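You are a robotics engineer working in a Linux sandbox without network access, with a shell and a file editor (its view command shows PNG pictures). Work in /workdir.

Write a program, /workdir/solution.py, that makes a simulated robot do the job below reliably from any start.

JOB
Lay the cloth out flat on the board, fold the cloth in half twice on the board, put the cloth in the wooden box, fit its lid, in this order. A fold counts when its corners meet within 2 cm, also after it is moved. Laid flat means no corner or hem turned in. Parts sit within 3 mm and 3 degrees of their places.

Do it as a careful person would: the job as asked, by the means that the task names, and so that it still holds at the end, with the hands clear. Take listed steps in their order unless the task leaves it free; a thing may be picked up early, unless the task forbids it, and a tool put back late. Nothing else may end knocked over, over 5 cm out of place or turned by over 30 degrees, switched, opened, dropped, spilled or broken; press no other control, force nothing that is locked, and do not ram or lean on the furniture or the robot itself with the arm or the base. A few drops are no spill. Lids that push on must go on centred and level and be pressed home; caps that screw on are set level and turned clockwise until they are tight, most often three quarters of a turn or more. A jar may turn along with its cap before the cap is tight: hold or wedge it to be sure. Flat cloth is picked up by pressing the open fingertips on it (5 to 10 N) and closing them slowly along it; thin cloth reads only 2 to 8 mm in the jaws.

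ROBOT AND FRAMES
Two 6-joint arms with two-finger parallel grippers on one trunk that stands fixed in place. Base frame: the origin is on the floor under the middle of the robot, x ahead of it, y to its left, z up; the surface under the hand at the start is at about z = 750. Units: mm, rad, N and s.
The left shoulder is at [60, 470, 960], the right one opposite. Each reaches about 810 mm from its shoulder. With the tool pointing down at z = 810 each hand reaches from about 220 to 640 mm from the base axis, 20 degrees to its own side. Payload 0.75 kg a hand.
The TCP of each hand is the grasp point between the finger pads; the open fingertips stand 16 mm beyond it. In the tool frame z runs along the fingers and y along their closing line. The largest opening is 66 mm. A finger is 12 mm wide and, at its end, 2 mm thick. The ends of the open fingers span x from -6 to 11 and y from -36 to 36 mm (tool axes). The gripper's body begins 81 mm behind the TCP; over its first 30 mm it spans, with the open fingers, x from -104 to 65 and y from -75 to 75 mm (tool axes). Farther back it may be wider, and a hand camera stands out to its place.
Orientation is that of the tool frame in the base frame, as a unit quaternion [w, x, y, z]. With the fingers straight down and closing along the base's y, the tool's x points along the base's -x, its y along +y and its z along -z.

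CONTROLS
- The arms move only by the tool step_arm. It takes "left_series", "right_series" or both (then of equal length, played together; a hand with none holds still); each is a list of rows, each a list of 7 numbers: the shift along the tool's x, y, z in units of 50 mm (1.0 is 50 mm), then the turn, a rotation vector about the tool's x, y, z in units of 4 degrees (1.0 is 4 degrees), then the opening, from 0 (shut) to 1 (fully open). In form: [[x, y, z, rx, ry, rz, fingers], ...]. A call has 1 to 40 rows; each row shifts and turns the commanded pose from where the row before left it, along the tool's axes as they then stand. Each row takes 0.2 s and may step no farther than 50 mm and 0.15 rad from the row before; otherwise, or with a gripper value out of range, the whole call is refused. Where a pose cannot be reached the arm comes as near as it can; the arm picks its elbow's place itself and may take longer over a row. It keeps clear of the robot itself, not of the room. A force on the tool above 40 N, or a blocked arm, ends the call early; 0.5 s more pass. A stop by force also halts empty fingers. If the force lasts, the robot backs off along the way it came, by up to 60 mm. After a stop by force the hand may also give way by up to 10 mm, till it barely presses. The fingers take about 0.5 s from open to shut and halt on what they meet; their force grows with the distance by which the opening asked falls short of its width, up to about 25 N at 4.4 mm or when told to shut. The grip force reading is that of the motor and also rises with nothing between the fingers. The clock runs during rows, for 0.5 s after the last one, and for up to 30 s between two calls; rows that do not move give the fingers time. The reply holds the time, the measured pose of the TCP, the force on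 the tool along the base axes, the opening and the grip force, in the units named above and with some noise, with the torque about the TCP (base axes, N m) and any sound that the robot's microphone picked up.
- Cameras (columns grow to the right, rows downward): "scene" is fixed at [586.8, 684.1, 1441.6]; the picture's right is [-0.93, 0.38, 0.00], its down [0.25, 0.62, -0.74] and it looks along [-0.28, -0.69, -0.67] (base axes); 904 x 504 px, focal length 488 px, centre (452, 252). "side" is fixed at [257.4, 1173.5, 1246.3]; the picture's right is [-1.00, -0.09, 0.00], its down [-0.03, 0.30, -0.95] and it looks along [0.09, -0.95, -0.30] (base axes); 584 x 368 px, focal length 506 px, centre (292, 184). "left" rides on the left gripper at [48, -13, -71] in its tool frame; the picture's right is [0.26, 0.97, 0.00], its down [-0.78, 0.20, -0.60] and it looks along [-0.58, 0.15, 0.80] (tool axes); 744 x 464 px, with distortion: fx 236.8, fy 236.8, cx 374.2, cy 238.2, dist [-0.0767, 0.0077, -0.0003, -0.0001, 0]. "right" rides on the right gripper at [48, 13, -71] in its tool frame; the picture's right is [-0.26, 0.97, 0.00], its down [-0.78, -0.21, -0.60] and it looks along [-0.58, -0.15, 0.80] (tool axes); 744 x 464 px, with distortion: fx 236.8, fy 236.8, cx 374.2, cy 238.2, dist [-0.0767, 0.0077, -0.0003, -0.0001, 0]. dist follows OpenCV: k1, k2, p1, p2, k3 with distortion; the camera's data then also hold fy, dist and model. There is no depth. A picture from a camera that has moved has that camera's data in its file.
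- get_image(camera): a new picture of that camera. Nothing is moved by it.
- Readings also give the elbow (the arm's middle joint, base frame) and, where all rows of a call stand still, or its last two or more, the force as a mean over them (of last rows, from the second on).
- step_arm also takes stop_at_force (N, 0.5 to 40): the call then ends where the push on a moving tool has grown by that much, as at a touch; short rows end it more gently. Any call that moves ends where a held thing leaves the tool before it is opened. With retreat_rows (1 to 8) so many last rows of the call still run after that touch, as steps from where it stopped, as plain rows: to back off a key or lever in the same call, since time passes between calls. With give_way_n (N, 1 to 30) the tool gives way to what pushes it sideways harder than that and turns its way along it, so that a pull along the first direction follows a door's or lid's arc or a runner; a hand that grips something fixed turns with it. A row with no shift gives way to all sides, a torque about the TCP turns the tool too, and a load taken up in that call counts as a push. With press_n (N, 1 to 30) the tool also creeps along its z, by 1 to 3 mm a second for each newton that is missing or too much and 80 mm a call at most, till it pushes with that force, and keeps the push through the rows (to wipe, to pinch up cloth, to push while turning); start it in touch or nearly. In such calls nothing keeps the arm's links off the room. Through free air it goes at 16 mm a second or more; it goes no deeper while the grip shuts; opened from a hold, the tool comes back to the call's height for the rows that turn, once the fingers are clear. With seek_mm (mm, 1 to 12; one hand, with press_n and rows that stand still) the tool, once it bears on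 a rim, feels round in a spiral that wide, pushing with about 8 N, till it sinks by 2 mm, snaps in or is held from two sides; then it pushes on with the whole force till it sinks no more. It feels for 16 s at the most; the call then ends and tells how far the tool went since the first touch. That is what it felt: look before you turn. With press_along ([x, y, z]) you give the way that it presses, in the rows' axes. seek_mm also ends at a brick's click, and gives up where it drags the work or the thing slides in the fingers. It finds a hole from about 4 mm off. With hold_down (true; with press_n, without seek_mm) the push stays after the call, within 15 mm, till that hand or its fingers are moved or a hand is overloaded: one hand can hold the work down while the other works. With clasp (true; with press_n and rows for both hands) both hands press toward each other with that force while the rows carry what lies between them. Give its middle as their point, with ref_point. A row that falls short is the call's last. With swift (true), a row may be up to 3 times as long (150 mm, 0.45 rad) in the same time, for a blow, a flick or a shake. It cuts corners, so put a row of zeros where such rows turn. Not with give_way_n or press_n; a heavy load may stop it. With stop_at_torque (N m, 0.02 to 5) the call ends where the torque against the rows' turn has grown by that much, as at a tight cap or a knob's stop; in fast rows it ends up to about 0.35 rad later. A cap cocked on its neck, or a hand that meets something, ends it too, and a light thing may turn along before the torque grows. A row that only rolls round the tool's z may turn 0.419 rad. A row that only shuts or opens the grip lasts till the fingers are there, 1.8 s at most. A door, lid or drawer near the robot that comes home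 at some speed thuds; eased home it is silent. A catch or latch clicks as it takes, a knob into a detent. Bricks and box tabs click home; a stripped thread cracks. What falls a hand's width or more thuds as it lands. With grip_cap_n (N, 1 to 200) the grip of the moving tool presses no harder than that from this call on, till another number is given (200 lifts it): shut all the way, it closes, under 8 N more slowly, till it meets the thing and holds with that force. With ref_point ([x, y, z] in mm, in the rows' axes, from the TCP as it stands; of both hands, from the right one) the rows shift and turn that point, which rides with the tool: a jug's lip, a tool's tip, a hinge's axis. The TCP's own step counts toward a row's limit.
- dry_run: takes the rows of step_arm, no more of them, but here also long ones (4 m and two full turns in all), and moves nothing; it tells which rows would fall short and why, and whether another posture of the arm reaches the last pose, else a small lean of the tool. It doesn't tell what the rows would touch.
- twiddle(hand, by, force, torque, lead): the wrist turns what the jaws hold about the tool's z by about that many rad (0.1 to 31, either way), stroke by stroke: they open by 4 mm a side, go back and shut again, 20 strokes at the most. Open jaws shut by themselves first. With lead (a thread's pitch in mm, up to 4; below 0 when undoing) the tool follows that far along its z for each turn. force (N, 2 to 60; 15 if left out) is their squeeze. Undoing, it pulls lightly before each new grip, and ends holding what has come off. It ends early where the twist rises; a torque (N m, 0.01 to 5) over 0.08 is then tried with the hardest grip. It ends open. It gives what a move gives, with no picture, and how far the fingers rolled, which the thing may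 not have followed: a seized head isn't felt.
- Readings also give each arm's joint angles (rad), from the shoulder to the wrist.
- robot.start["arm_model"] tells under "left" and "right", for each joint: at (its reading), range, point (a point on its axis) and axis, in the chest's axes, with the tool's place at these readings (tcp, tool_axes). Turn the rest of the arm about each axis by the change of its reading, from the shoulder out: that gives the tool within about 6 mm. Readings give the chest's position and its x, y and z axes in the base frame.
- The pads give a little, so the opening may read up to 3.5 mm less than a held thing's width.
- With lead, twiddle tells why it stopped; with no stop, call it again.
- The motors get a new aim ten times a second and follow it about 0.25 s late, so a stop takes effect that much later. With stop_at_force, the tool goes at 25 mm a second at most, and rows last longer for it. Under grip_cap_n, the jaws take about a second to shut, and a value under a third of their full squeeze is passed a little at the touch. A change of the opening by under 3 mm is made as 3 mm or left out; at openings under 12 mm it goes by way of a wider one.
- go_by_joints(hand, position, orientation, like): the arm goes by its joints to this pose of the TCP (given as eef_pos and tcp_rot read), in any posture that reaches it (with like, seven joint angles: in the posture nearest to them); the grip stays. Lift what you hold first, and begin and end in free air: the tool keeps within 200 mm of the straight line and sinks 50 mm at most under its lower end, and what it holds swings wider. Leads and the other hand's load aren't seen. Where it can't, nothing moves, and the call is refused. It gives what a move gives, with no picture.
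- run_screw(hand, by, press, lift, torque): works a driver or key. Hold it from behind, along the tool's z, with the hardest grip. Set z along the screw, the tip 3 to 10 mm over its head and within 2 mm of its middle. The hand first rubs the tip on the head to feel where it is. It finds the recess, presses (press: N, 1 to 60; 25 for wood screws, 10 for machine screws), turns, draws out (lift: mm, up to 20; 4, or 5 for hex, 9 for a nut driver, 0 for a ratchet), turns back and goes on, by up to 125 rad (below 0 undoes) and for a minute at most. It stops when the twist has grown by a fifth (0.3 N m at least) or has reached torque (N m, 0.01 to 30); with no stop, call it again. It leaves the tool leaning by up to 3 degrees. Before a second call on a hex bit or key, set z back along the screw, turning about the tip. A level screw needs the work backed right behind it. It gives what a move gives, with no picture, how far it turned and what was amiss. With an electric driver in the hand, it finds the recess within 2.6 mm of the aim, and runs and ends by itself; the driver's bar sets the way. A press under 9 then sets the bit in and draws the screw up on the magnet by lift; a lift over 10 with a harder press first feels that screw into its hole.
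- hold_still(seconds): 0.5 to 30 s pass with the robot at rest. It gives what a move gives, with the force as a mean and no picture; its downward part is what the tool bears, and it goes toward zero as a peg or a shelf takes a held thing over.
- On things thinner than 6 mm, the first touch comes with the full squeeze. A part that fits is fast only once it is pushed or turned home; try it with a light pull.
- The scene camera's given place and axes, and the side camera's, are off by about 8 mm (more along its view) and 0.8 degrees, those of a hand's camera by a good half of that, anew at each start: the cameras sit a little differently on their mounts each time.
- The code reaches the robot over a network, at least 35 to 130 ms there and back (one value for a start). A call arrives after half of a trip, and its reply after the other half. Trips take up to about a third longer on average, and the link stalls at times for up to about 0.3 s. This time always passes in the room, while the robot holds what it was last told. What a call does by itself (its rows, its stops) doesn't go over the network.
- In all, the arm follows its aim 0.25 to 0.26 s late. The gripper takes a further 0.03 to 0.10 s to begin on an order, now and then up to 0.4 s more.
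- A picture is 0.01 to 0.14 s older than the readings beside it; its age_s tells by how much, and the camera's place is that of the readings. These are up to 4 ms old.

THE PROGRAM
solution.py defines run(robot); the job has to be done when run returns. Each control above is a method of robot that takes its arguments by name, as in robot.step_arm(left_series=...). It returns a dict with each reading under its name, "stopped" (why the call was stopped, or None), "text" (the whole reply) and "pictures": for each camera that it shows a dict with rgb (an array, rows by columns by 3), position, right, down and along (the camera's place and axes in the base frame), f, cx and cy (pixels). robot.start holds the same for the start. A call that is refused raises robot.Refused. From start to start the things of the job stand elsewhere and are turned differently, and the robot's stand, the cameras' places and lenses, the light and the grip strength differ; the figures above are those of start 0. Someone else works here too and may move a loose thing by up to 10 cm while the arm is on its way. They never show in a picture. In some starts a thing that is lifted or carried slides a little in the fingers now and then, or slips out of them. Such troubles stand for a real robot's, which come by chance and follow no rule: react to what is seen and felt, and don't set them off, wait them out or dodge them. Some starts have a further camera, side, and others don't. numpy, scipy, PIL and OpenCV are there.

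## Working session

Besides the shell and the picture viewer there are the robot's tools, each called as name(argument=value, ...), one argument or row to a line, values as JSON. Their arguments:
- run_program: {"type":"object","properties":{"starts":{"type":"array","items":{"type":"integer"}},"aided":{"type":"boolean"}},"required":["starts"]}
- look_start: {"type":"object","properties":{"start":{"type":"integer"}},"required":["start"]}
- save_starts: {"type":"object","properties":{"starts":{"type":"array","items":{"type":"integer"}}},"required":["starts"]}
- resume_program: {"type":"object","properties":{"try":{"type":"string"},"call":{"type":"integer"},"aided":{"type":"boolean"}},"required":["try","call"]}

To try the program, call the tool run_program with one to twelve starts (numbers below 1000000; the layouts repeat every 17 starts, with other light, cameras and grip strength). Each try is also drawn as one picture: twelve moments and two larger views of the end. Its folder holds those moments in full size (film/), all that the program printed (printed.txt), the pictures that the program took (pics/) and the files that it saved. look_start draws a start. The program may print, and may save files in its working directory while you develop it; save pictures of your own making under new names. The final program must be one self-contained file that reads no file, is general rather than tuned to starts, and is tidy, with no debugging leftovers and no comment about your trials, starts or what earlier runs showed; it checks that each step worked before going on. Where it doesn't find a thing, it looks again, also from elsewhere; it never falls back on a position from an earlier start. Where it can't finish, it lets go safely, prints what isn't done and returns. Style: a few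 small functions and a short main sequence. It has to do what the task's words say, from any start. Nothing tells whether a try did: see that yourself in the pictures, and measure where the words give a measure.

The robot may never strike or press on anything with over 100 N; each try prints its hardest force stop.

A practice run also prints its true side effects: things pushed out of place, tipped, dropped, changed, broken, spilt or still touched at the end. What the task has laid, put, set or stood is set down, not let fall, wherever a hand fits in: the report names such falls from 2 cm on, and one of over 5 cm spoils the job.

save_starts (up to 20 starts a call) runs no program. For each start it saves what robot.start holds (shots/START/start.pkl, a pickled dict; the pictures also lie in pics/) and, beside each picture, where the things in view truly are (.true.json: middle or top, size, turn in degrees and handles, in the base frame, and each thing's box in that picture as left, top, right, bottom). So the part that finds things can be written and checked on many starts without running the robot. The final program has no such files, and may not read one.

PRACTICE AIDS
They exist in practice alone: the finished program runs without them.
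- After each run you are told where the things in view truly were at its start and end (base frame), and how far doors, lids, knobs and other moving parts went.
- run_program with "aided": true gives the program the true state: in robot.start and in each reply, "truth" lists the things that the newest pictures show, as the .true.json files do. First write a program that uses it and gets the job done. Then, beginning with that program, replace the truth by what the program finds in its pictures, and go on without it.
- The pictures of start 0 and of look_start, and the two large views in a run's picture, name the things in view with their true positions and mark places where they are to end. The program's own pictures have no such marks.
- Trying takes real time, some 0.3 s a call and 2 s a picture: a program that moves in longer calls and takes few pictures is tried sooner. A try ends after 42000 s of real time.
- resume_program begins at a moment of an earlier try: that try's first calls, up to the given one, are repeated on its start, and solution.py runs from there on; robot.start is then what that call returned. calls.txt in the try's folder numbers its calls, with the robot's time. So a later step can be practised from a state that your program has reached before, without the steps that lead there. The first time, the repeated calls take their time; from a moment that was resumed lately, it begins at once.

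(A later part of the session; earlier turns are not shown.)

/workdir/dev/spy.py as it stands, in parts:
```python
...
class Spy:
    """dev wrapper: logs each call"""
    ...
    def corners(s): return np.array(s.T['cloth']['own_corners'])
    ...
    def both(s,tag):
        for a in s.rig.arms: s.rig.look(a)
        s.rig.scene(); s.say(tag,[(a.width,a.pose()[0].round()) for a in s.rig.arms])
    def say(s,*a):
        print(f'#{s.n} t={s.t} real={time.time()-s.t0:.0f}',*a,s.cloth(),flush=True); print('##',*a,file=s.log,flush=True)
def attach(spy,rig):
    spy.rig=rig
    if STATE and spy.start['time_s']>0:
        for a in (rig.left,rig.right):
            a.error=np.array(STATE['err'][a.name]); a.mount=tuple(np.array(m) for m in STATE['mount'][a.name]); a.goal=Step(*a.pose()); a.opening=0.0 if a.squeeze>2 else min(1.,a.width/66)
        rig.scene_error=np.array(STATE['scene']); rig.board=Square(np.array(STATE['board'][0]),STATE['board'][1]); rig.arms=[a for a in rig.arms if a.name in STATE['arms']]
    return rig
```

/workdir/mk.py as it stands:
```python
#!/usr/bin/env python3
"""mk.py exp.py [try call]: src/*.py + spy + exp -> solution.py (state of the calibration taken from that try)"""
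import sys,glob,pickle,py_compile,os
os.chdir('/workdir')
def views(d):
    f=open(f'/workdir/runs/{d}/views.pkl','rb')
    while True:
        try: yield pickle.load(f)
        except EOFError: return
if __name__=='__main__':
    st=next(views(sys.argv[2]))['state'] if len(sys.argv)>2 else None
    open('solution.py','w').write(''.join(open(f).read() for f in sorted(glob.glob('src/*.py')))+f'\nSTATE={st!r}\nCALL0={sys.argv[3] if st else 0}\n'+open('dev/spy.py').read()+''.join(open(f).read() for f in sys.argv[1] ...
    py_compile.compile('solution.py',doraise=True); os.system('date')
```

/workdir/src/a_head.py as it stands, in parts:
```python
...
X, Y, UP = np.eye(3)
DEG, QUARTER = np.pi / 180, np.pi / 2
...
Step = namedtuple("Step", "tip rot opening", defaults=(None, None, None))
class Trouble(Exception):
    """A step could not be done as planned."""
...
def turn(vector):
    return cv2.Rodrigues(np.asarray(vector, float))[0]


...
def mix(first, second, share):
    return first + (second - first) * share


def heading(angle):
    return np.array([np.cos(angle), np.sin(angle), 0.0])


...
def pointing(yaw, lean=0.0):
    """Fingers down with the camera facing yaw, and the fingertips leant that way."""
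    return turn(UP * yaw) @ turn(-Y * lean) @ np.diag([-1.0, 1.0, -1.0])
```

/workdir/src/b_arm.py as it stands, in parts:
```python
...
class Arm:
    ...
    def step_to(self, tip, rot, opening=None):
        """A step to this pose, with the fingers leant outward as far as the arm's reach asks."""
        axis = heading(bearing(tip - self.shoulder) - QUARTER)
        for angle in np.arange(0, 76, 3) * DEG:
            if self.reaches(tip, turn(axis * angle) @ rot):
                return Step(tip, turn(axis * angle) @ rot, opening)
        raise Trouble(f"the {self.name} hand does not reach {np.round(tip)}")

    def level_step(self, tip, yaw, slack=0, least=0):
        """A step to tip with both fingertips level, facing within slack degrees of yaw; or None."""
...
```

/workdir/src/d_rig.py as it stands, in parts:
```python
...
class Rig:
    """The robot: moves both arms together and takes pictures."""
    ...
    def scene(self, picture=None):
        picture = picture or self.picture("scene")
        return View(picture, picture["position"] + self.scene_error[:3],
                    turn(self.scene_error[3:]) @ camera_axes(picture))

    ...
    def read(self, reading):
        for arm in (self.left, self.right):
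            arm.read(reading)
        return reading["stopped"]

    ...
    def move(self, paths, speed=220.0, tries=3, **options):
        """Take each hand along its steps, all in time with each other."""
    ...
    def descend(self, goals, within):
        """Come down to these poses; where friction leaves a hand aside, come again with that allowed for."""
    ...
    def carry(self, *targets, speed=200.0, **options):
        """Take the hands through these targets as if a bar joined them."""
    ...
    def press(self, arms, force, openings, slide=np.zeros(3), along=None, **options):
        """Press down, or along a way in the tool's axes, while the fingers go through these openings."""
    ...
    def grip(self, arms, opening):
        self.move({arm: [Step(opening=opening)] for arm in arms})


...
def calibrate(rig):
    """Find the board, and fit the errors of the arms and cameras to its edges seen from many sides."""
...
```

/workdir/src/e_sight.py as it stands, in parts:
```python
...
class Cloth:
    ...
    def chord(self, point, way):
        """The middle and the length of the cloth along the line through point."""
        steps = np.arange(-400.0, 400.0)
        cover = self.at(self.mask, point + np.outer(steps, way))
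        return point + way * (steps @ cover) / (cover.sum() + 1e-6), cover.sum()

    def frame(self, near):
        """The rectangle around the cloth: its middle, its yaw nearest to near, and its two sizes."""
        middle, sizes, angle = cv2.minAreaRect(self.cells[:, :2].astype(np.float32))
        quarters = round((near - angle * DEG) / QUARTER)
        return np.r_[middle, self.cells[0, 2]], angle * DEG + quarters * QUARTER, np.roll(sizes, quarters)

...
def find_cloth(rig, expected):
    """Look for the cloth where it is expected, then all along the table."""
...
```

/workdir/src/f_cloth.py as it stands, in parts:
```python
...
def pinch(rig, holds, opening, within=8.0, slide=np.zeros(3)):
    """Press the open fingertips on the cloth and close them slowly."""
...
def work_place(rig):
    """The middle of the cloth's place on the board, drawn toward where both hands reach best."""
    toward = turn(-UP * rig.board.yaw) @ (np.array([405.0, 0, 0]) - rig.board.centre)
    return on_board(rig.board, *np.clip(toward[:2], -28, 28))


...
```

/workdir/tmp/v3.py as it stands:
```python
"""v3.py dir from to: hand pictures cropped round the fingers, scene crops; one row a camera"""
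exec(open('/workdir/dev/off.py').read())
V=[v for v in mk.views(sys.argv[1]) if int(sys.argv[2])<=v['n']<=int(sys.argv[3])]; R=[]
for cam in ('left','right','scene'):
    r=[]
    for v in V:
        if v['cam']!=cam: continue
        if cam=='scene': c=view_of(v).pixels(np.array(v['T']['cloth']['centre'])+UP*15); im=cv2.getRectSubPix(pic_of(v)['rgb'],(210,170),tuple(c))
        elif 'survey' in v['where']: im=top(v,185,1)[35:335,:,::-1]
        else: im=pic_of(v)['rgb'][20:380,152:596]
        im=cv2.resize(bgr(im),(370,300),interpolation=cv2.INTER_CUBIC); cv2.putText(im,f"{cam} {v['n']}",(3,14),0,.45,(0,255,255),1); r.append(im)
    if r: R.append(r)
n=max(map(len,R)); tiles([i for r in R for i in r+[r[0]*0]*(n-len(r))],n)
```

View /workdir/tmp/a.png

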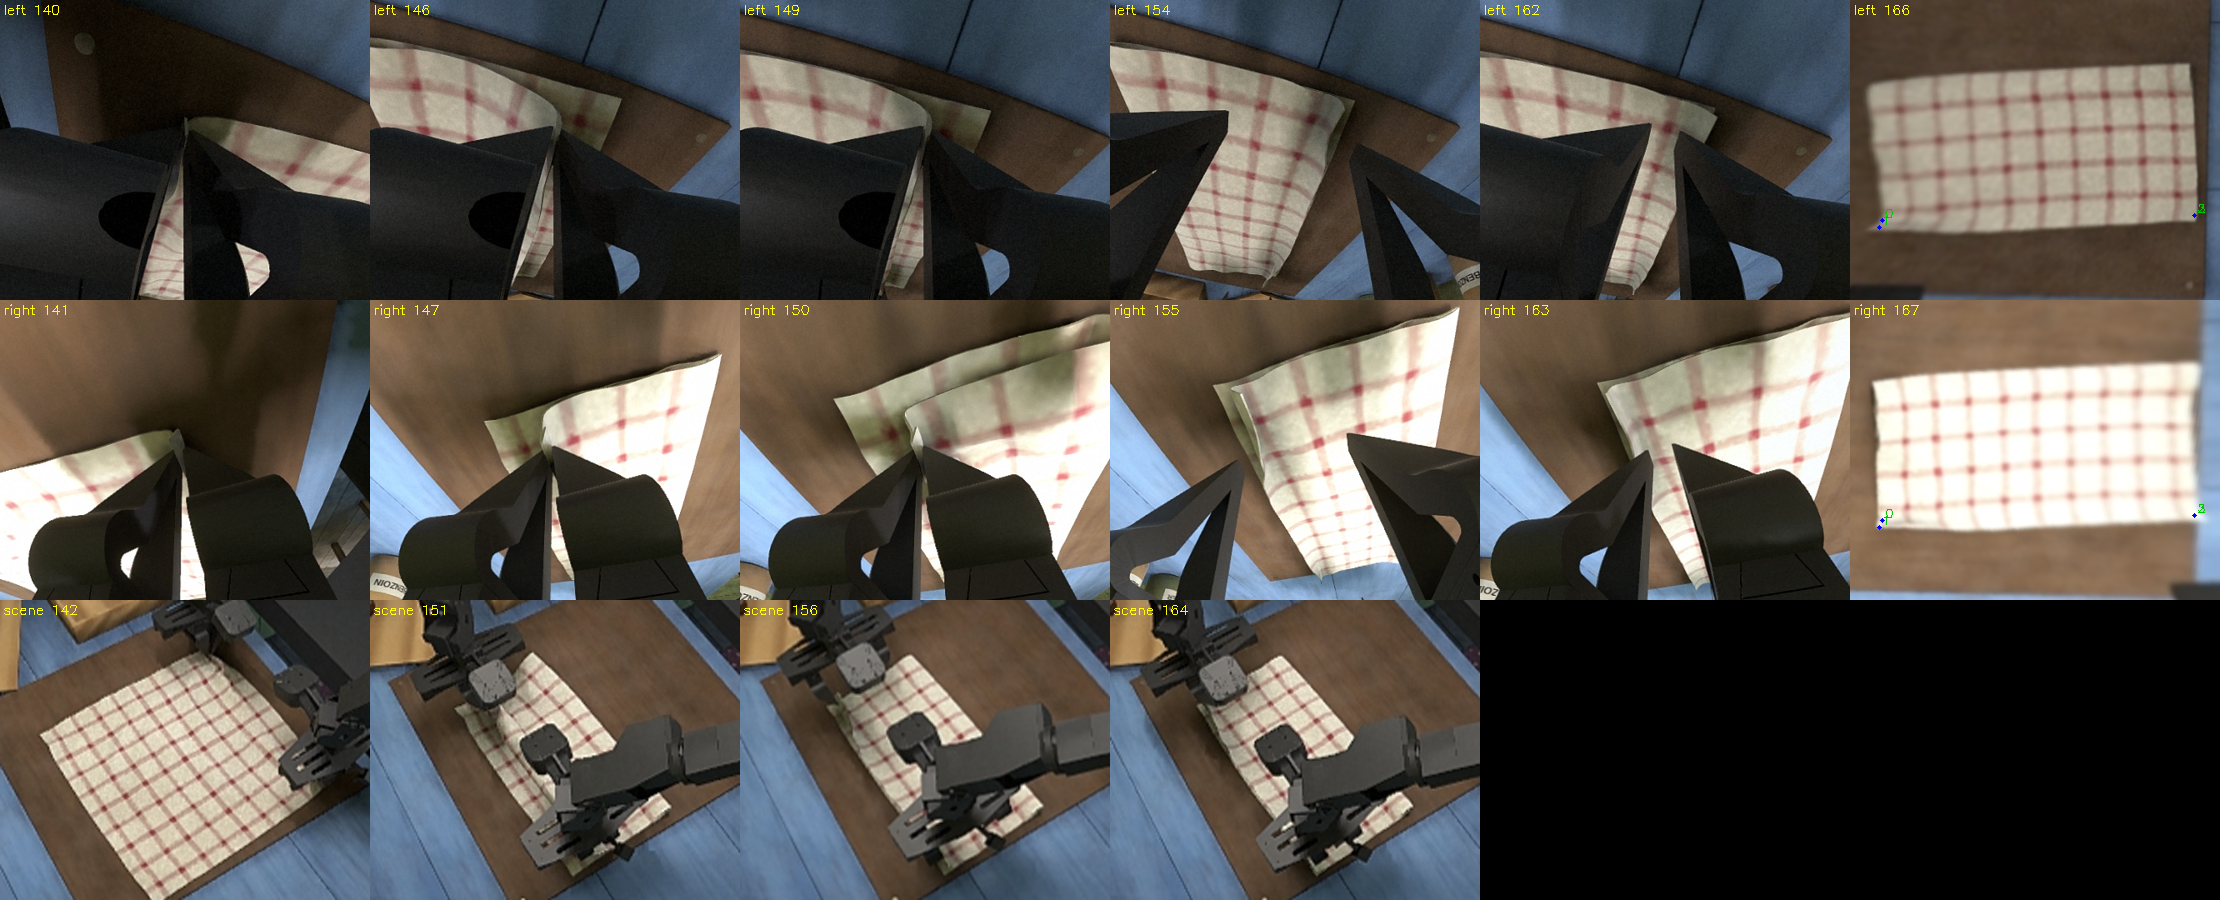

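```bash
cd /workdir && cat > src/g_fold.py <<'EOF'
def fold_over(rig, cloth, way, grips, tilt=0.0, opening=.57):
    """Pinch the edge of the cloth, carry it along way and let it down on the opposite edge."""
    middle, yaw, sizes = cloth.frame(way)
    way, across = heading(yaw), heading(yaw + QUARTER)
    holds, spans = {}, {}
    for arm, (aside, facing) in grips.items():
        mid, size = cloth.chord(middle + across * aside, way)
        hold = arm.level_step(mid - way * (size / 2 - 15), yaw + facing)
        if not hold:
            raise Trouble("the fold is out of reach")
        holds[arm], spans[arm] = Step(hold.tip, turn(-across * tilt) @ hold.rot), size - 15 - 15 - 28
    pinch(rig, holds, opening, 2)
    rig.robot.both('pinched')

    def over(share, up):
        return {arm: Step(hold.tip + way * spans[arm] * share + UP * up, hold.rot) for arm, hold in holds.items()}

    rig.carry(over(.1, 45), over(.27, 100), over(.5, 115), over(.76, 80), over(.92, 45), over(1, 23), speed=120)
    rig.robot.both('laid')
    rig.grip(holds, .9)
    rig.move({arm: [Step(arm.goal.tip + UP * 70, arm.goal.rot)] for arm in holds})
    rig.robot.both('open')


EOF
cat > dev/e12.py <<'EOF'
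def run(robot):
    spy=Spy(robot); rig=attach(spy,Rig(spy)); B=rig.board; print(B)
    cloth=find_cloth(rig,B.centre); m,yaw,sz=cloth.frame(B.yaw)
    E=lambda c,up:{a:a.level_step(c+Y*a.side*110+UP*up,-a.side*QUARTER) for a in rig.arms}
    rig.move({a:[a.step_to(s.tip,s.rot,1.)] for a,s in E(m,100).items()}); rig.descend(E(m,14),9); rig.press(rig.arms,6,[1.]*10)
    rig.press(rig.arms,6,[1.]*8,slide=np.array([-30.,-55,0]))
    cloth=find_cloth(rig,B.centre); spy.say('shifted',cloth.frame(B.yaw)); P=cloth.cells.mean(0)
    fold_over(rig,cloth,B.yaw+np.pi,{rig.left:(-105,QUARTER),rig.right:(105,-QUARTER)})
    cloth=find_cloth(rig,P); spy.say('fold1',cloth.frame(B.yaw))
    fold_over(rig,cloth,B.yaw+QUARTER,{rig.right:(0,-QUARTER)},4*DEG)
    cloth=find_cloth(rig,P); spy.say('fold2',cloth.frame(B.yaw)); rig.scene()
EOF
./mk.py dev/e12.py 016_start2 127
```

```text
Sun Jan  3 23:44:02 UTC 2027
```

resume_program(
  try="016_start2",
  call=127,
  aided=true,
)

```text
start 2: the program ran to its end; ended at 307 s after 61 calls; force stops 0; side effects: none; picture: runs/027_start2/film.png
truly, at the start (base frame, mm): cloth middle [427.0, 351.0, 755.0], its own corners [[405.0, 417.0, 734.0], [342.0, 364.0, 741.0], [535.0, 308.0, 734.0], [442.0, 409.0, 734.0]], 22% lying open; board top [421.0, -32.0, 739.0], turned -91.0 degrees; cloth box top [324.0, -381.0, 739.0], turned -91.0 degrees; wooden lid middle [600.0, -383.0, 755.0], turned -117.0 degrees; wooden box middle [324.0, -381.0, 755.0], turned -91.0 degrees
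truly, at the end (base frame, mm): cloth middle [317.0, 25.0, 745.0], its own corners [[243.0, 87.0, 755.0], [295.0, 63.0, 743.0], [251.0, 104.0, 758.0], [246.0, 103.0, 742.0]], 27% lying open; board top [421.0, -32.0, 739.0], turned -91.0 degrees; cloth box top [324.0, -381.0, 739.0], turned -91.0 degrees; wooden lid middle [600.0, -383.0, 755.0], turned -117.0 degrees; wooden box middle [324.0, -381.0, 755.0], turned -91.0 degrees
Square(centre=array([420.6, -31.7, 737. ]), yaw=-0.022637818700489757)
#143 t=255.0 real=38 shifted (array([389.9, -39.9, 739. ]), -0.023251660003318353, array([315.3, 318.9])) [[231, -198, 740], [541, -197, 740], [546, 114, 740], [238, 112, 742]] open=0.97 top=749.0
#152 t=267.1 real=57 pinched [(2.7, array([532.,  55., 737.])), (8.0, array([ 525., -147.,  737.]))] [[241, -200, 740], [550, -178, 740], [534, 95, 759], [256, 116, 741]] open=0.92 top=770.0
#158 t=273.6 real=76 laid [(2.3, array([282.,  71., 760.])), (8.0, array([ 277., -144.,  760.]))] [[242, -200, 740], [301, -163, 751], [275, 105, 766], [250, 114, 741]] open=0.49 top=779.0
#163 t=276.1 real=82 open [(59.3, array([277.,  75., 816.])), (59.7, array([ 271., -150.,  817.]))] [[242, -200, 740], [256, -176, 773], [253, 116, 756], [248, 115, 742]] open=0.49 top=773.0
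#166 t=278.8 real=84 fold1 (array([321.3, -41.4, 739. ]), -0.024994832094829667, array([156.3, 321.8])) [[242, -200, 740], [256, -176, 773], [253, 116, 756], [248, 115, 742]] open=0.49 top=773.0
#174 t=293.6 real=107 pinched [(66.1, array([ 360.,  531., 1023.])), (2.7, array([ 317., -181.,  740.]))] [[250, -190, 775], [263, -157, 774], [250, 103, 754], [247, 102, 742]] open=0.48 top=775.0
#179 t=299.3 real=127 laid [(66.1, array([ 360.,  531., 1023.])), (2.7, array([322.,  70., 753.]))] [[251, 86, 767], [298, 63, 743], [253, 104, 759], [246, 103, 742]] open=0.27 top=787.0
#184 t=302.6 real=135 open [(66.1, array([ 360.,  531., 1023.])), (59.3, array([322.,  69., 802.]))] [[243, 87, 755], [295, 63, 743], [251, 104, 758], [246, 103, 742]] open=0.27 top=775.0
#187 t=306.8 real=139 fold2 (array([319.5,  27.3, 739. ]), -0.014704910274981442, array([165.9, 161.8])) [[243, 87, 755], [295, 63, 743], [251, 104, 758], [246, 103, 742]] open=0.27 top=775.0
```

```bash
cd /workdir && python3 tmp/v3.py 027_start2 149 190 && python3 -c "
import cv2; a=cv2.imread('/workdir/tmp/a.png'); print(a.shape); cv2.imwrite('/workdir/tmp/a.png',cv2.resize(a,None,fx=.7,fy=.7,interpolation=cv2.INTER_AREA))"; ./lg 027_start2 143 150 c
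```

```text
(900, 2960, 3)
143 pic right find_cloth/survey/look
## shifted (array([389.9, -39.9, 739. ]), -0.023251660003318353, array([315.3, 318.9]))
144 fold_over/pinch t=257.2 
 l [533.6 69.1 836.5] e=[-1. 7.3 -12.5] F=[-11.7, 8.7, 0.1] w=38.0 g=0.0
 r [522.5 -154.2 842.1] e=[-6.1 -6. -6.9] F=[-10.7, -7.2, 0.8] w=37.6 g=0.0
145 fold_over/pinch/descend t=258.8 
 l [532.7 65.8 745.4] e=[-2. 4. -7.6] F=[2.6, -2.0, 2.8] w=38.0 g=0.0
 r [528.4 -151.1 750.6] e=[-0.2 -2.9 -2.4] F=[2.3, 1.3, 2.2] w=37.6 g=0.0
146 fold_over/pinch/descend t=260.4 
 l [536.9 61.2 747.2] e=[0.4 3.4 -5.8] F=[2.5, -1.7, 2.9] w=38.0 g=0.0
 r [531. -147.2 748.8] e=[2.2 -2. -4.2] F=[3.2, 1.5, 2.6] w=37.6 g=0.0
147 fold_over/pinch/descend t=262.1 
 l [530. 64.9 737.2] e=[-4.3 6.6 -15.8] F=[5.7, -3.8, -0.1] w=38.0 g=0.1
 r [526.6 -150.3 748.1] e=[0.2 -4.2 -4.9] F=[2.4, 0.8, 2.2] w=37.6 g=0.0
148 fold_over/pinch/press t=264.7 
 l [533.4 59.6 736.6] e=[-0.9 1.3 -16.4] F=[-10.7, 7.8, 9.8] w=38.4 g=0.8
 r [526.5 -148.7 737.4] e=[0.1 -2.6 -15.6] F=[-4.1, -3.0, 10.6] w=38.0 g=0.5
 cloth [[231, -198, 740], [541, -196, 740], [550, 111, 740], [238, 112, 742]] open=0.97 top=749.0
149 fold_over/pinch/press t=267.1 
 l [531.8 54.7 736.5] e=[-1.6 -4.9 -0.1] F=[-0.4, 0.5, 7.5] w=2.7 g=27.8
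 r [525.2 -147.1 737.4] e=[-1.4 1.6 0. ] F=[-8.8, -5.6, 10.7] w=8.0 g=21.3
 NEAR 43
 cloth [[241, -200, 740], [550, -178, 740], [534, 95, 759], [256, 116, 741]] open=0.92 top=770.0
150 pic left fold_over/both/look
```

View /workdir/tmp/a.png

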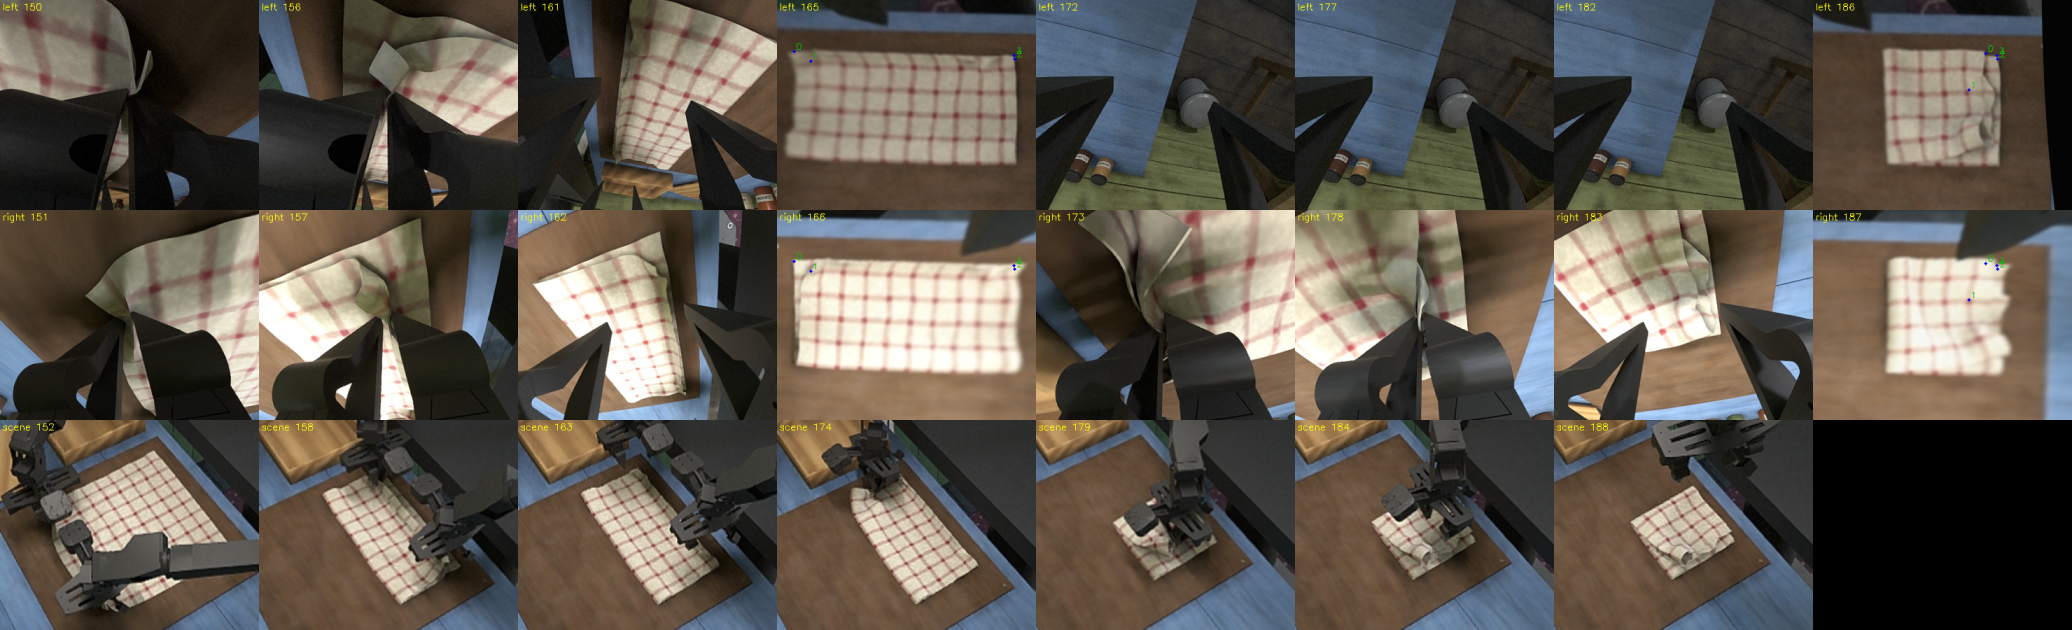

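```bash
cd /workdir
cat > dev/e12.py <<'EOF'
def run(robot):
    spy=Spy(robot); rig=attach(spy,Rig(spy)); B=rig.board
    cloth=find_cloth(rig,B.centre); P=cloth.cells.mean(0)
    fold_over(rig,cloth,B.yaw+np.pi,{rig.left:(-142,QUARTER),rig.right:(142,-QUARTER)})
    spy.hold_still(seconds=20); spy.say('waited')
    def C(): 
        c=spy.corners()+B.centre-np.array(spy.T['board']['top']); c[:,2]=B.centre[2]+2; return {rig.left:c[2],rig.right:c[1]}
    def go(c,dx,up,op=None,sp=100): rig.move({a:[a.step_to(c[a]+X*dx+UP*up-Y*a.side*8,pointing(-a.side*QUARTER,5*DEG),op)] for a in rig.arms},sp)
    def up(tag): rig.move({a:[Step(a.goal.tip+UP*70,a.goal.rot)] for a in rig.arms}); spy.both(tag)
    c=C(); go(c,35,50,.1); go(c,35,16); go(c,3,14,sp=30); rig.press(rig.arms,6,[.1]*10); spy.both('pressed'); up('short')
    go(c,25,50,.1); go(c,25,16); go(c,0,14,sp=30); rig.press(rig.arms,15,[.1]*40); rig.press(rig.arms,15,[.1]*40); spy.both('pressed'); up('long')
    cloth=find_cloth(rig,P); spy.say('fold1',cloth.frame(B.yaw))
EOF
./mk.py dev/e12.py 027_start2 143
```

```text
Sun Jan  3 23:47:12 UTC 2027
```

resume_program(
  try="027_start2",
  call=143,
  aided=true,
)

```text
start 2: the program crashed; ended at 312 s after 42 calls; force stops 0; side effects: none; picture: runs/028_start2/film.png
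truly, at the start (base frame, mm): cloth middle [427.0, 351.0, 755.0], its own corners [[405.0, 417.0, 734.0], [342.0, 364.0, 741.0], [535.0, 308.0, 734.0], [442.0, 409.0, 734.0]], 22% lying open; board top [421.0, -32.0, 739.0], turned -91.0 degrees; cloth box top [324.0, -381.0, 739.0], turned -91.0 degrees; wooden lid middle [600.0, -383.0, 755.0], turned -117.0 degrees; wooden box middle [324.0, -381.0, 755.0], turned -91.0 degrees
truly, at the end (base frame, mm): cloth middle [318.0, -41.0, 742.0], its own corners [[246.0, -203.0, 740.0], [243.0, -192.0, 751.0], [245.0, 118.0, 746.0], [245.0, 112.0, 742.0]], 52% lying open; board top [421.0, -32.0, 739.0], turned -91.0 degrees; cloth box top [324.0, -381.0, 739.0], turned -91.0 degrees; wooden lid middle [600.0, -383.0, 755.0], turned -117.0 degrees; wooden box middle [324.0, -381.0, 755.0], turned -91.0 degrees
#158 t=270.3 real=23 pinched [(2.3, array([529.,  95., 735.])), (1.5, array([ 524., -183.,  738.]))] [[247, -202, 740], [526, -188, 739], [532, 107, 740], [253, 114, 741]] open=0.94 top=758.0
#164 t=276.6 real=40 laid [(2.3, array([279., 106., 758.])), (1.5, array([ 275., -181.,  761.]))] [[247, -202, 740], [278, -184, 761], [282, 117, 760], [247, 112, 741]] open=0.5 top=779.0
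#169 t=279.2 real=47 open [(59.7, array([273., 112., 813.])), (59.3, array([ 270., -187.,  820.]))] [[247, -203, 740], [246, -192, 754], [253, 113, 766], [245, 112, 742]] open=0.52 top=766.0
#170 t=300.1 real=57 waited [[247, -203, 740], [246, -192, 754], [253, 113, 766], [245, 112, 742]] open=0.52 top=766.0
#177 t=307.1 real=75 pressed [(5.7, array([257., 106., 737.])), (5.7, array([ 249., -184.,  740.]))] [[247, -202, 739], [243, -191, 740], [245, 115, 740], [246, 111, 739]] open=0.52 top=756.0
#183 t=310.0 real=85 short [(6.1, array([252., 115., 793.])), (5.7, array([ 245., -189.,  799.]))] [[246, -203, 740], [243, -192, 751], [245, 118, 746], [245, 112, 742]] open=0.52 top=756.0
Traceback (most recent call last):
  File "solution.py", line 801, in run
    go(c,25,50,.1); go(c,25,16); go(c,0,14,sp=30); rig.press(rig.arms,15,[.1]*40); rig.press(rig.arms,15,[.1]*40); spy.both('pressed'); up('long')
                                 ~~^^^^^^^^^^^^^^
  File "solution.py", line 798, in go
    def go(c,dx,up,op=None,sp=100): rig.move({a:[a.step_to(c[a]+X*dx+UP*up-Y*a.side*8,pointing(-a.side*QUARTER,5*DEG),op)] for a in rig.arms},sp)
                                                 ~~~~~~~~~^^^^^^^^^^^^^^^^^^^^^^^^^^^^^^^^^^^^^^^^^^^^^^^^^^^^^^^^^^^^^^^
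  File "solution.py", line 136, in step_to
    raise Trouble(f"the {self.name} hand does not reach {np.round(tip)}")
<run_path>.Trouble: the right hand does not reach [ 246. -184.  753.]
```

```bash
cd /workdir && python3 tmp/v3.py 028_start2 149 190
```

```text
(no output)
```

View /workdir/tmp/a.png

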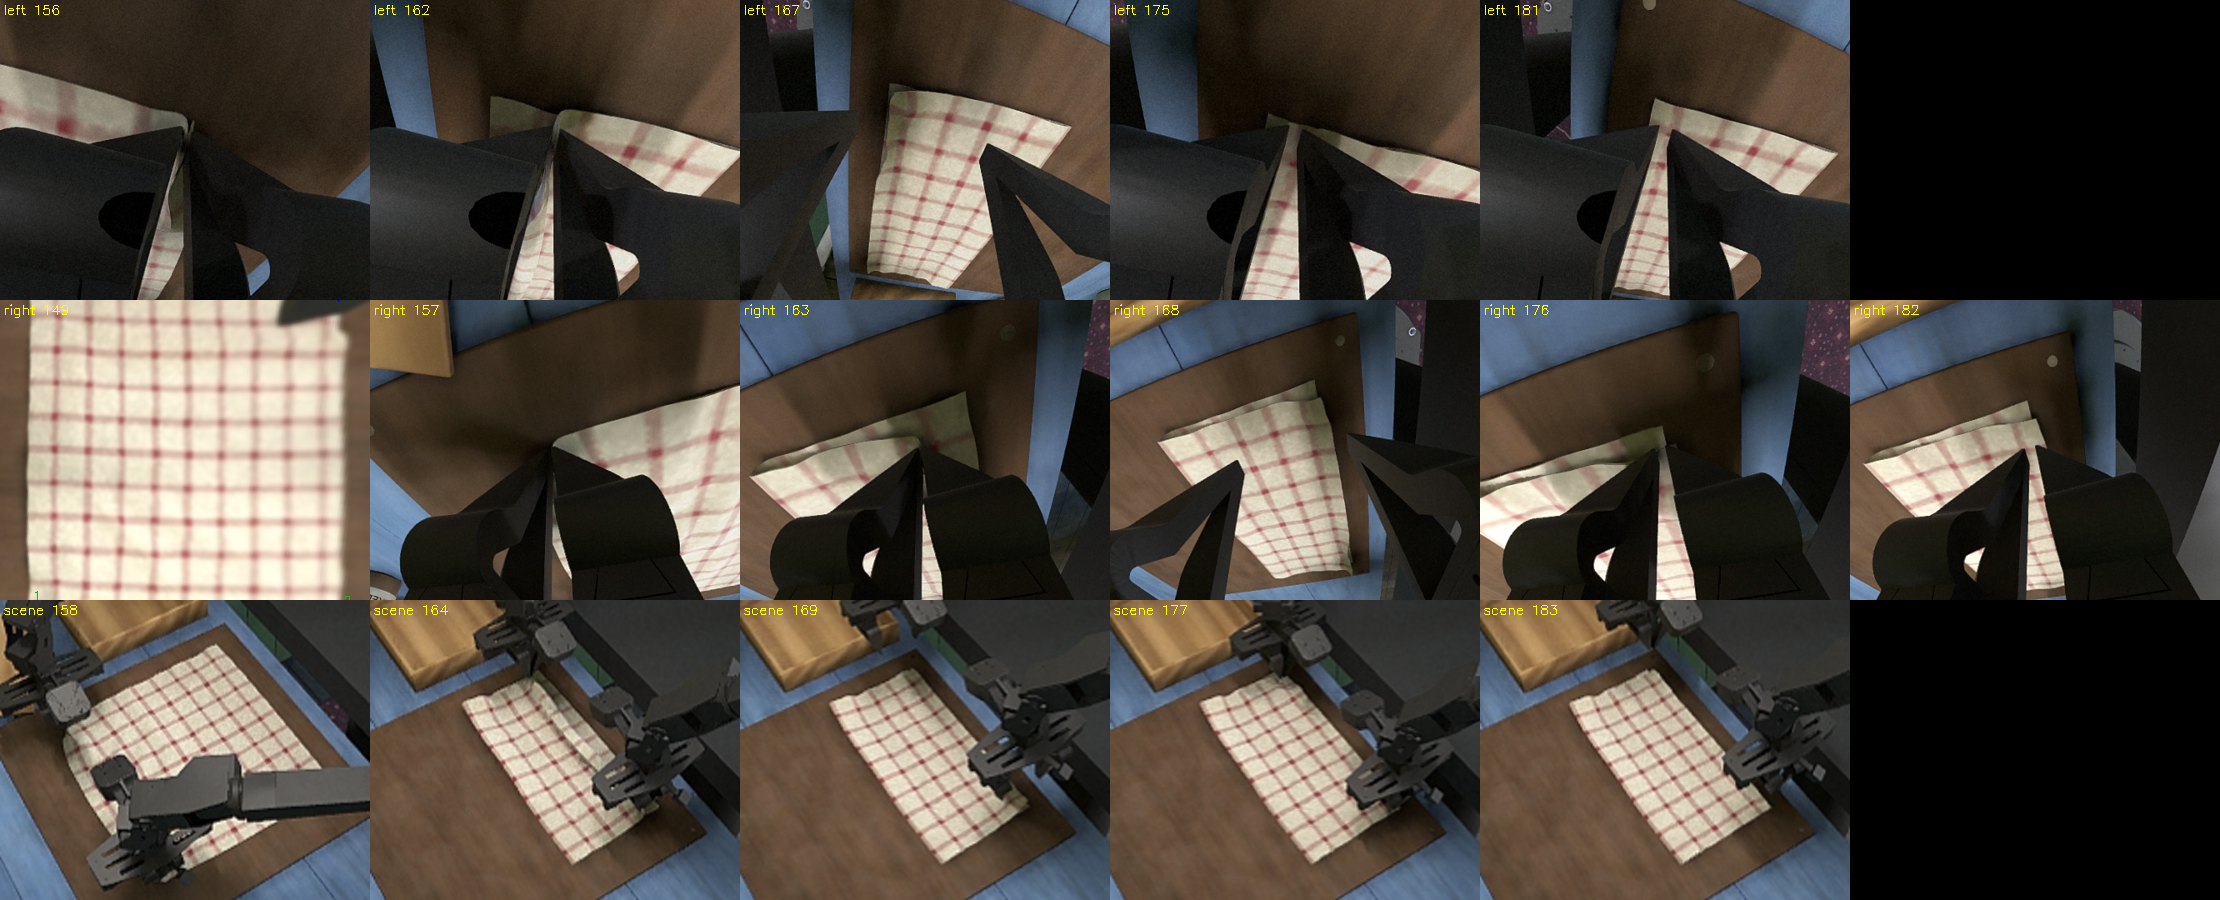

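```bash
cd /workdir
cat > src/g_fold.py <<'EOF'
def fold_in_half(rig, cloth, layers):
    """Pinch both ends of the near edge, carry them over, and let them down on the far corners."""
    middle, yaw, sizes = cloth.frame(rig.board.yaw)
    way, across = heading(yaw), heading(yaw + QUARTER)
    holds, targets = {}, {}
    for arm in rig.arms:
        side, inset = across * arm.side, 16 if layers == 1 or arm is rig.left else 22
        near, width = cloth.chord(middle - way * (sizes[0] / 2 - 35), across)
        mid, size = cloth.chord(near + side * (width / 2 - inset), way)
        hold = arm.level_step(mid - way * (size / 2 - 15), yaw - arm.side * QUARTER, least=9 if layers == 1 else 27)
        if not hold:
            raise Trouble("the fold is out of reach")
        holds[arm] = Step(hold.tip, turn(-across * 4 * DEG * (layers - 1)) @ hold.rot)
        targets[arm] = cloth.cells[(cloth.cells @ (way + side)).argmax()] - side * inset - way * 13
    pinch(rig, holds, .57, 3)
    rig.robot.both('pinched')

    def over(share, up, short=28):
        return {arm: Step(mix(holds[arm].tip, target - way * short, share) + UP * up, holds[arm].rot)
                for arm, target in targets.items()}

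    rig.carry(over(.1, 45), over(.27, 100), over(.5, 115), over(.76, 80), over(.92, 45), over(1, 20 + 3 * layers),
              speed=120)
    rig.robot.both('laid')
    rig.grip(holds, .9)
    rig.carry(over(1, 80))
    rig.robot.both('open')
    rig.grip(holds, .2)
    rig.carry(over(1, 18, 35), over(1, 16, 0), speed=60)
    rig.press(holds, 6, [.2] * 10)
    rig.carry(over(1, 80, 0))
    rig.robot.both('pat')


def turn_strip(rig, cloth, goal):
    """Press on both ends of the folded cloth and slide it round by a quarter turn."""
    middle, yaw, sizes = cloth.frame(rig.board.yaw)

    def ends(centre, yaw, up):
        return {arm: Step(centre + turn(UP * yaw) @ [0, arm.side * 120, up], pointing(yaw - arm.side * QUARTER, 5 * DEG))
                for arm in rig.arms}

    rig.move({arm: [arm.step_to(*step[:2], 1.0)] for arm, step in ends(middle, yaw, 110).items()})
    rig.descend(ends(middle, yaw, 20), 12)
    rig.press(rig.arms, 6, [1.0] * 10)
    rig.carry(*(ends(mix(middle, goal, min(share * 2.5, 1)), mix(yaw, rig.board.yaw + QUARTER, share), 2)
                for share in (.2, .4, .6, .8, 1)), speed=60, press_n=6)
    rig.robot.both('slid')


EOF
cat > dev/e12.py <<'EOF'
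def run(robot):
    spy=Spy(robot); rig=attach(spy,Rig(spy)); B=rig.board
    cloth=find_cloth(rig,B.centre); P=work_place(rig)+X*4
    fold_in_half(rig,cloth,1)
    cloth=find_cloth(rig,P); spy.say('fold1',cloth.frame(B.yaw))
    turn_strip(rig,cloth,P-Y*30)
    cloth=find_cloth(rig,P); spy.say('turned',cloth.frame(B.yaw))
    fold_in_half(rig,cloth,2)
    cloth=find_cloth(rig,P); spy.say('fold2',cloth.frame(B.yaw))
EOF
./mk.py dev/e12.py 016_start2 127
```

```text
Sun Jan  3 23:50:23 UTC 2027
```

resume_program(
  try="016_start2",
  call=127,
  aided=true,
)

```text
start 2: the program crashed; ended at 299 s after 53 calls; force stops 0; side effects: none; picture: runs/029_start2/film.png
truly, at the start (base frame, mm): cloth middle [427.0, 351.0, 755.0], its own corners [[405.0, 417.0, 734.0], [342.0, 364.0, 741.0], [535.0, 308.0, 734.0], [442.0, 409.0, 734.0]], 22% lying open; board top [421.0, -32.0, 739.0], turned -91.0 degrees; cloth box top [324.0, -381.0, 739.0], turned -91.0 degrees; wooden lid middle [600.0, -383.0, 755.0], turned -117.0 degrees; wooden box middle [324.0, -381.0, 755.0], turned -91.0 degrees
truly, at the end (base frame, mm): cloth middle [415.0, -37.0, 743.0], its own corners [[567.0, -14.0, 743.0], [579.0, 13.0, 740.0], [266.0, 45.0, 740.0], [263.0, 9.0, 757.0]], 47% lying open; board top [421.0, -32.0, 739.0], turned -91.0 degrees; cloth box top [324.0, -381.0, 739.0], turned -91.0 degrees; wooden lid middle [600.0, -383.0, 755.0], turned -117.0 degrees; wooden box middle [324.0, -381.0, 755.0], turned -91.0 degrees
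#142 t=253.0 real=31 pinched [(2.3, array([274., 136., 738.])), (2.3, array([ 278., -134.,  740.]))] [[277, -151, 740], [553, -152, 740], [555, 161, 740], [275, 149, 739]] open=0.93 top=754.0
#148 t=259.5 real=56 laid [(2.3, array([520., 147., 755.])), (1.9, array([ 522., -125.,  753.]))] [[511, -149, 763], [551, -156, 740], [555, 158, 740], [522, 160, 758]] open=0.46 top=772.0
#153 t=262.0 real=62 open [(59.7, array([521., 156., 794.])), (60.0, array([ 523., -134.,  792.]))] [[500, -145, 750], [550, -157, 740], [556, 158, 740], [513, 156, 753]] open=0.46 top=763.0
#162 t=272.3 real=88 pat [(12.9, array([549., 154., 789.])), (13.7, array([ 549., -136.,  790.]))] [[522, -148, 743], [553, -157, 740], [555, 159, 740], [529, 159, 761]] open=0.47 top=761.0
#165 t=275.2 real=91 fold1 (array([486.9,   2.6, 739. ]), 0.0, array([148., 316.])) [[522, -148, 743], [553, -157, 740], [555, 159, 740], [529, 159, 761]] open=0.47 top=761.0
#174 t=289.6 real=137 slid [(65.7, array([293., -25., 736.])), (66.1, array([531., -43., 746.]))] [[567, -14, 743], [579, 12, 740], [264, 41, 740], [265, 4, 749]] open=0.46 top=760.0
#179 t=295.7 real=150 turned (array([414.9, -36. , 739. ]), -0.09966867063816087, array([319.2, 147.7])) [[567, -14, 743], [579, 13, 740], [266, 45, 740], [263, 9, 757]] open=0.47 top=761.0
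Traceback (most recent call last):
  File "solution.py", line 824, in run
    fold_in_half(rig,cloth,2)
    ~~~~~~~~~~~~^^^^^^^^^^^^^
  File "solution.py", line 716, in fold_in_half
    pinch(rig, holds, .57, 3)
    ~~~~~^^^^^^^^^^^^^^^^^^^^
  File "solution.py", line 599, in pinch
    rig.descend({arm: Step(hold.tip + UP * 14, hold.rot @ turn(X * tilt)) for arm, hold in holds.items()}, within)
    ~~~~~~~~~~~^^^^^^^^^^^^^^^^^^^^^^^^^^^^^^^^^^^^^^^^^^^^^^^^^^^^^^^^^^^^^^^^^^^^^^^^^^^^^^^^^^^^^^^^^^^^^^^^^^^
  File "solution.py", line 383, in descend
    self.move({arm: [arm.step_to(goals[arm].tip + shift + UP * up + X * up * .12, goals[arm].rot)
                     ~~~~~~~~~~~^^^^^^^^^^^^^^^^^^^^^^^^^^^^^^^^^^^^^^^^^^^^^^^^^^^^^^^^^^^^^^^^^
  File "solution.py", line 136, in step_to
    raise Trouble(f"the {self.name} hand does not reach {np.round(tip)}")
<run_path>.Trouble: the right hand does not reach [272. -73. 765.]
```

```bash
cd /workdir && python3 tmp/v3.py 029_start2 139 190 && python3 -c "
import cv2; a=cv2.imread('/workdir/tmp/a.png'); cv2.imwrite('/workdir/tmp/a.png',cv2.resize(a,None,fx=.8,fy=.8,interpolation=cv2.INTER_AREA))"; ./lg 029_start2 135 139 c;  ./lg 029_start2 166 172 c
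```

```text
135 fold_in_half/pinch t=244.4 
 l [273.5 139. 839.4] e=[-0.1 1.7 -9.6] F=[4.9, -6.2, -2.6] w=38.0 g=0.1
 r [272.6 -136.7 849. ] e=[-4. 0. 0.] F=[0.4, 1.1, 3.6] w=37.6 g=0.1
136 fold_in_half/pinch/descend t=245.9 
 l [272.7 138.1 752.9] e=[-0.9 0.8 -0.1] F=[1.3, -1.3, 2.8] w=38.0 g=0.0
 r [275.7 -140. 750.4] e=[-0.9 -3.2 -2.6] F=[1.8, 1.6, 2.9] w=37.6 g=0.1
137 fold_in_half/pinch/descend t=247.6 
 r [277.8 -136. 750.1] e=[0.3 -2.5 -2.9] F=[1.4, 1.6, 2.5] w=37.6 g=0.1
138 fold_in_half/pinch/press t=250.2 
 l [273.2 137.3 738.1] e=[-0.5 -0. -14.9] F=[0.3, 0.8, 7.3] w=38.0 g=0.1
 r [277.9 -133.8 740.3] e=[0.4 -0.3 -12.7] F=[-0.3, -0.7, 8.3] w=37.6 g=0.0
 cloth [[259, -155, 739], [572, -147, 741], [570, 164, 740], [256, 149, 739]] open=0.99 top=749.0
139 fold_in_half/pinch/press t=253.0 
 l [273.9 136.5 738.2] e=[0.8 -0.8 0.1] F=[-2.4, 3.9, 11.4] w=2.3 g=27.8
 r [277.5 -133.6 740.3] e=[-0.3 0.2 0. ] F=[0.2, -0.6, 10.5] w=2.3 g=28.0
 cloth [[277, -151, 740], [553, -152, 740], [555, 161, 740], [275, 149, 739]] open=0.93 top=754.0
166 turn_strip t=277.6 
 l [484.8 128.9 841.6] e=[-2.1 6.3 -7.4] F=[-8.7, 6.5, 0.5] w=65.7 g=0.0
 r [481.3 -122.3 840.9] e=[-5.6 -4.9 -8.1] F=[-8.8, -6.8, 0.2] w=66.1 g=0.1
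167 turn_strip/descend t=279.2 
 l [486.3 126.2 755.5] e=[-0.7 3.5 -3.5] F=[1.2, -0.4, 1.5] w=65.7 g=0.1
 r [485.9 -121.1 755.6] e=[-1. -3.7 -3.4] F=[1.4, 2.1, 2.4] w=66.1 g=0.1
168 turn_strip/press t=281.8 
 l [487.3 125.8 736.2] e=[0.4 3.2 -22.8] F=[-5.1, 5.5, 10.2] w=65.7 g=0.0
 r [486.8 -120.4 738.9] e=[-0.1 -3. -20.1] F=[-2.0, -2.0, 9.3] w=65.7 g=0.0
 cloth [[523, -147, 743], [554, -157, 740], [555, 158, 740], [520, 157, 747]] open=0.47 top=759.0
169 go_by_joints turn_strip/carry/anchor t=282.6 
 l [487.3 125.8 736.2] e=[0. 0. 0.] F=[-1.9, 1.7, 9.7] w=65.7 g=0.0
 cloth [[523, -147, 743], [554, -157, 740], [555, 158, 740], [521, 157, 747]] open=0.47 top=759.0
170 go_by_joints turn_strip/carry/anchor t=283.4 
 r [486.8 -120.4 738.9] e=[0. 0. 0.] F=[1.2, 0.7, 7.6] w=65.7 g=0.0
 cloth [[523, -147, 743], [554, -156, 740], [555, 158, 740], [521, 157, 747]] open=0.47 top=759.0
171 turn_strip/carry t=289.6 
 l [292.8 -24.8 735.6] e=[3.8 5.8 -3.4] F=[-4.2, 10.0, 7.6] w=65.7 g=0.0
 r [530.8 -43.5 745.9] e=[1.9 -7.4 6.9] F=[-5.1, -5.2, 6.5] w=66.1 g=0.0
 NEAR 34
 cloth [[567, -14, 743], [579, 12, 740], [264, 41, 740], [265, 4, 749]] open=0.46 top=760.0
172 pic left turn_strip/both/look
```

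View /workdir/tmp/a.png

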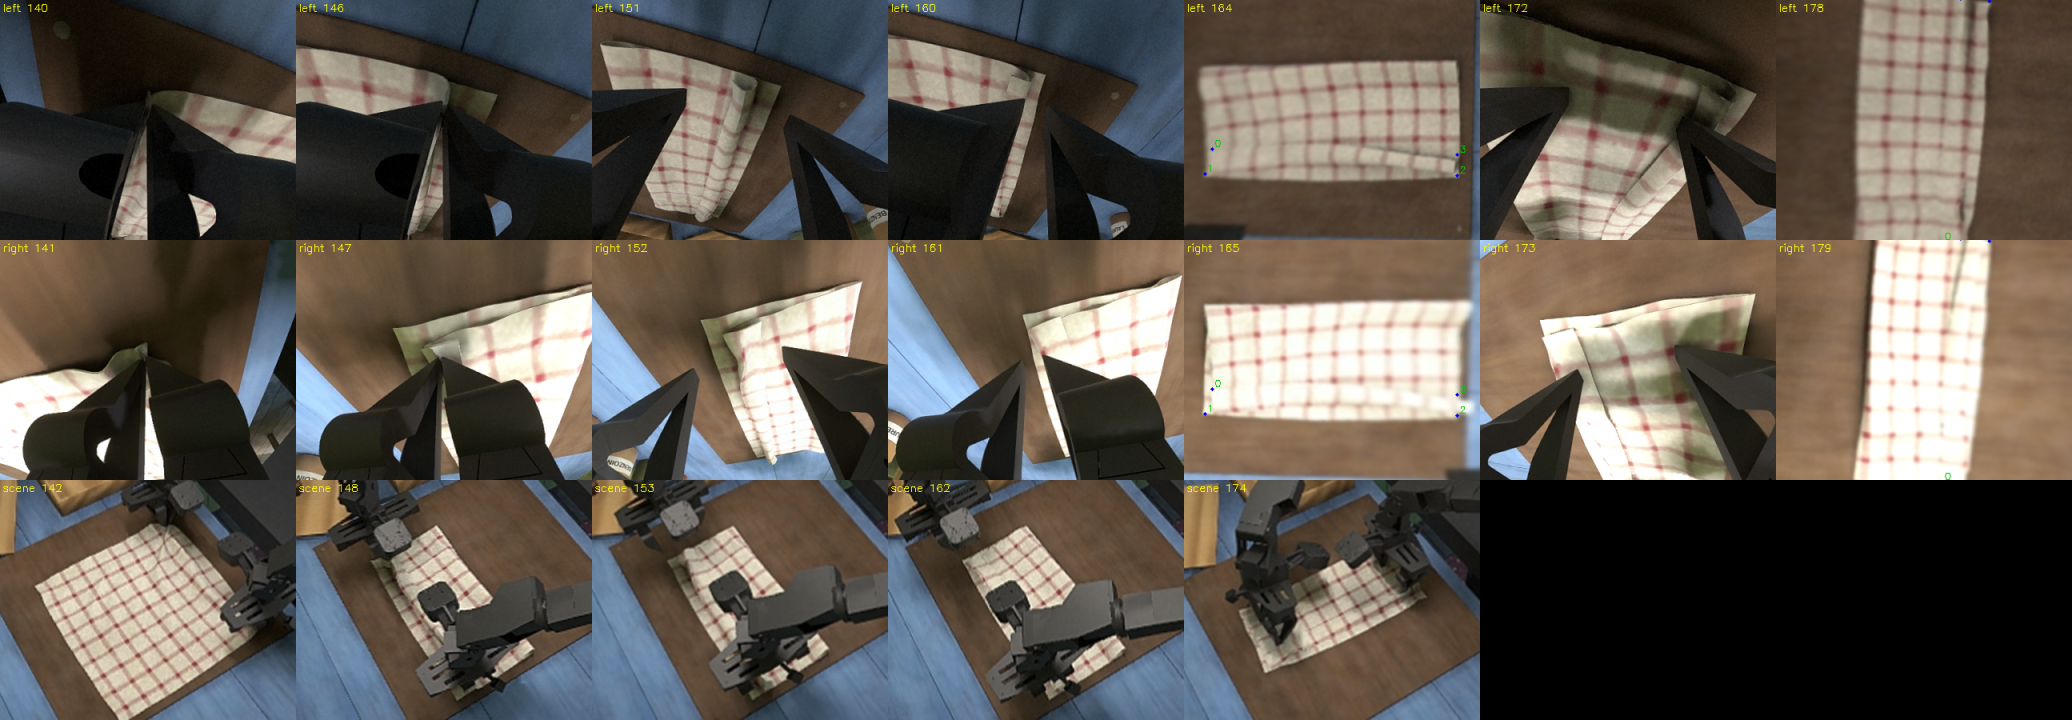

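```bash
cd /workdir
cat > dev/e15.py <<'EOF'
def run(robot):
    spy=Spy(robot); rig=attach(spy,Rig(spy)); calibrate(rig); B=rig.board; R=np.random.default_rng(int(B.centre[0]*100)); D=[]
    for k in range(14):
        P={a:np.array([R.uniform(280,540),a.side*R.uniform(130,200),B.centre[2]+R.uniform(130,150)]) for a in rig.arms}
        Q={a:pointing(-a.side*R.uniform(40,100)*DEG,R.uniform(0,30)*DEG) for a in rig.arms}
        for j in range(5):
            sp=200 if j==0 else R.choice([40,80,130]); r=R.choice([4,10,25,40])
            q0={a:(a.aim,a.joints) for a in rig.arms}
            rig.move({a:[a.step_to(P[a]+R.uniform(-r,r,3),Q[a])] for a in rig.arms},sp)
            q1={a:a.joints for a in rig.arms}
            if j==2: rig.read(spy.hold_still(seconds=1.5))
            for a in rig.arms: D.append(dict(arm=a.name,j=j,sp=sp,aim0=q0[a][0],q0=q0[a][1],aim=a.aim,q=q1[a],q2=a.joints))
    pickle.dump(D,open('fr.pkl','wb'))
EOF
./mk.py dev/e15.py
```

```text
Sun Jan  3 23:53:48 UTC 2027
```

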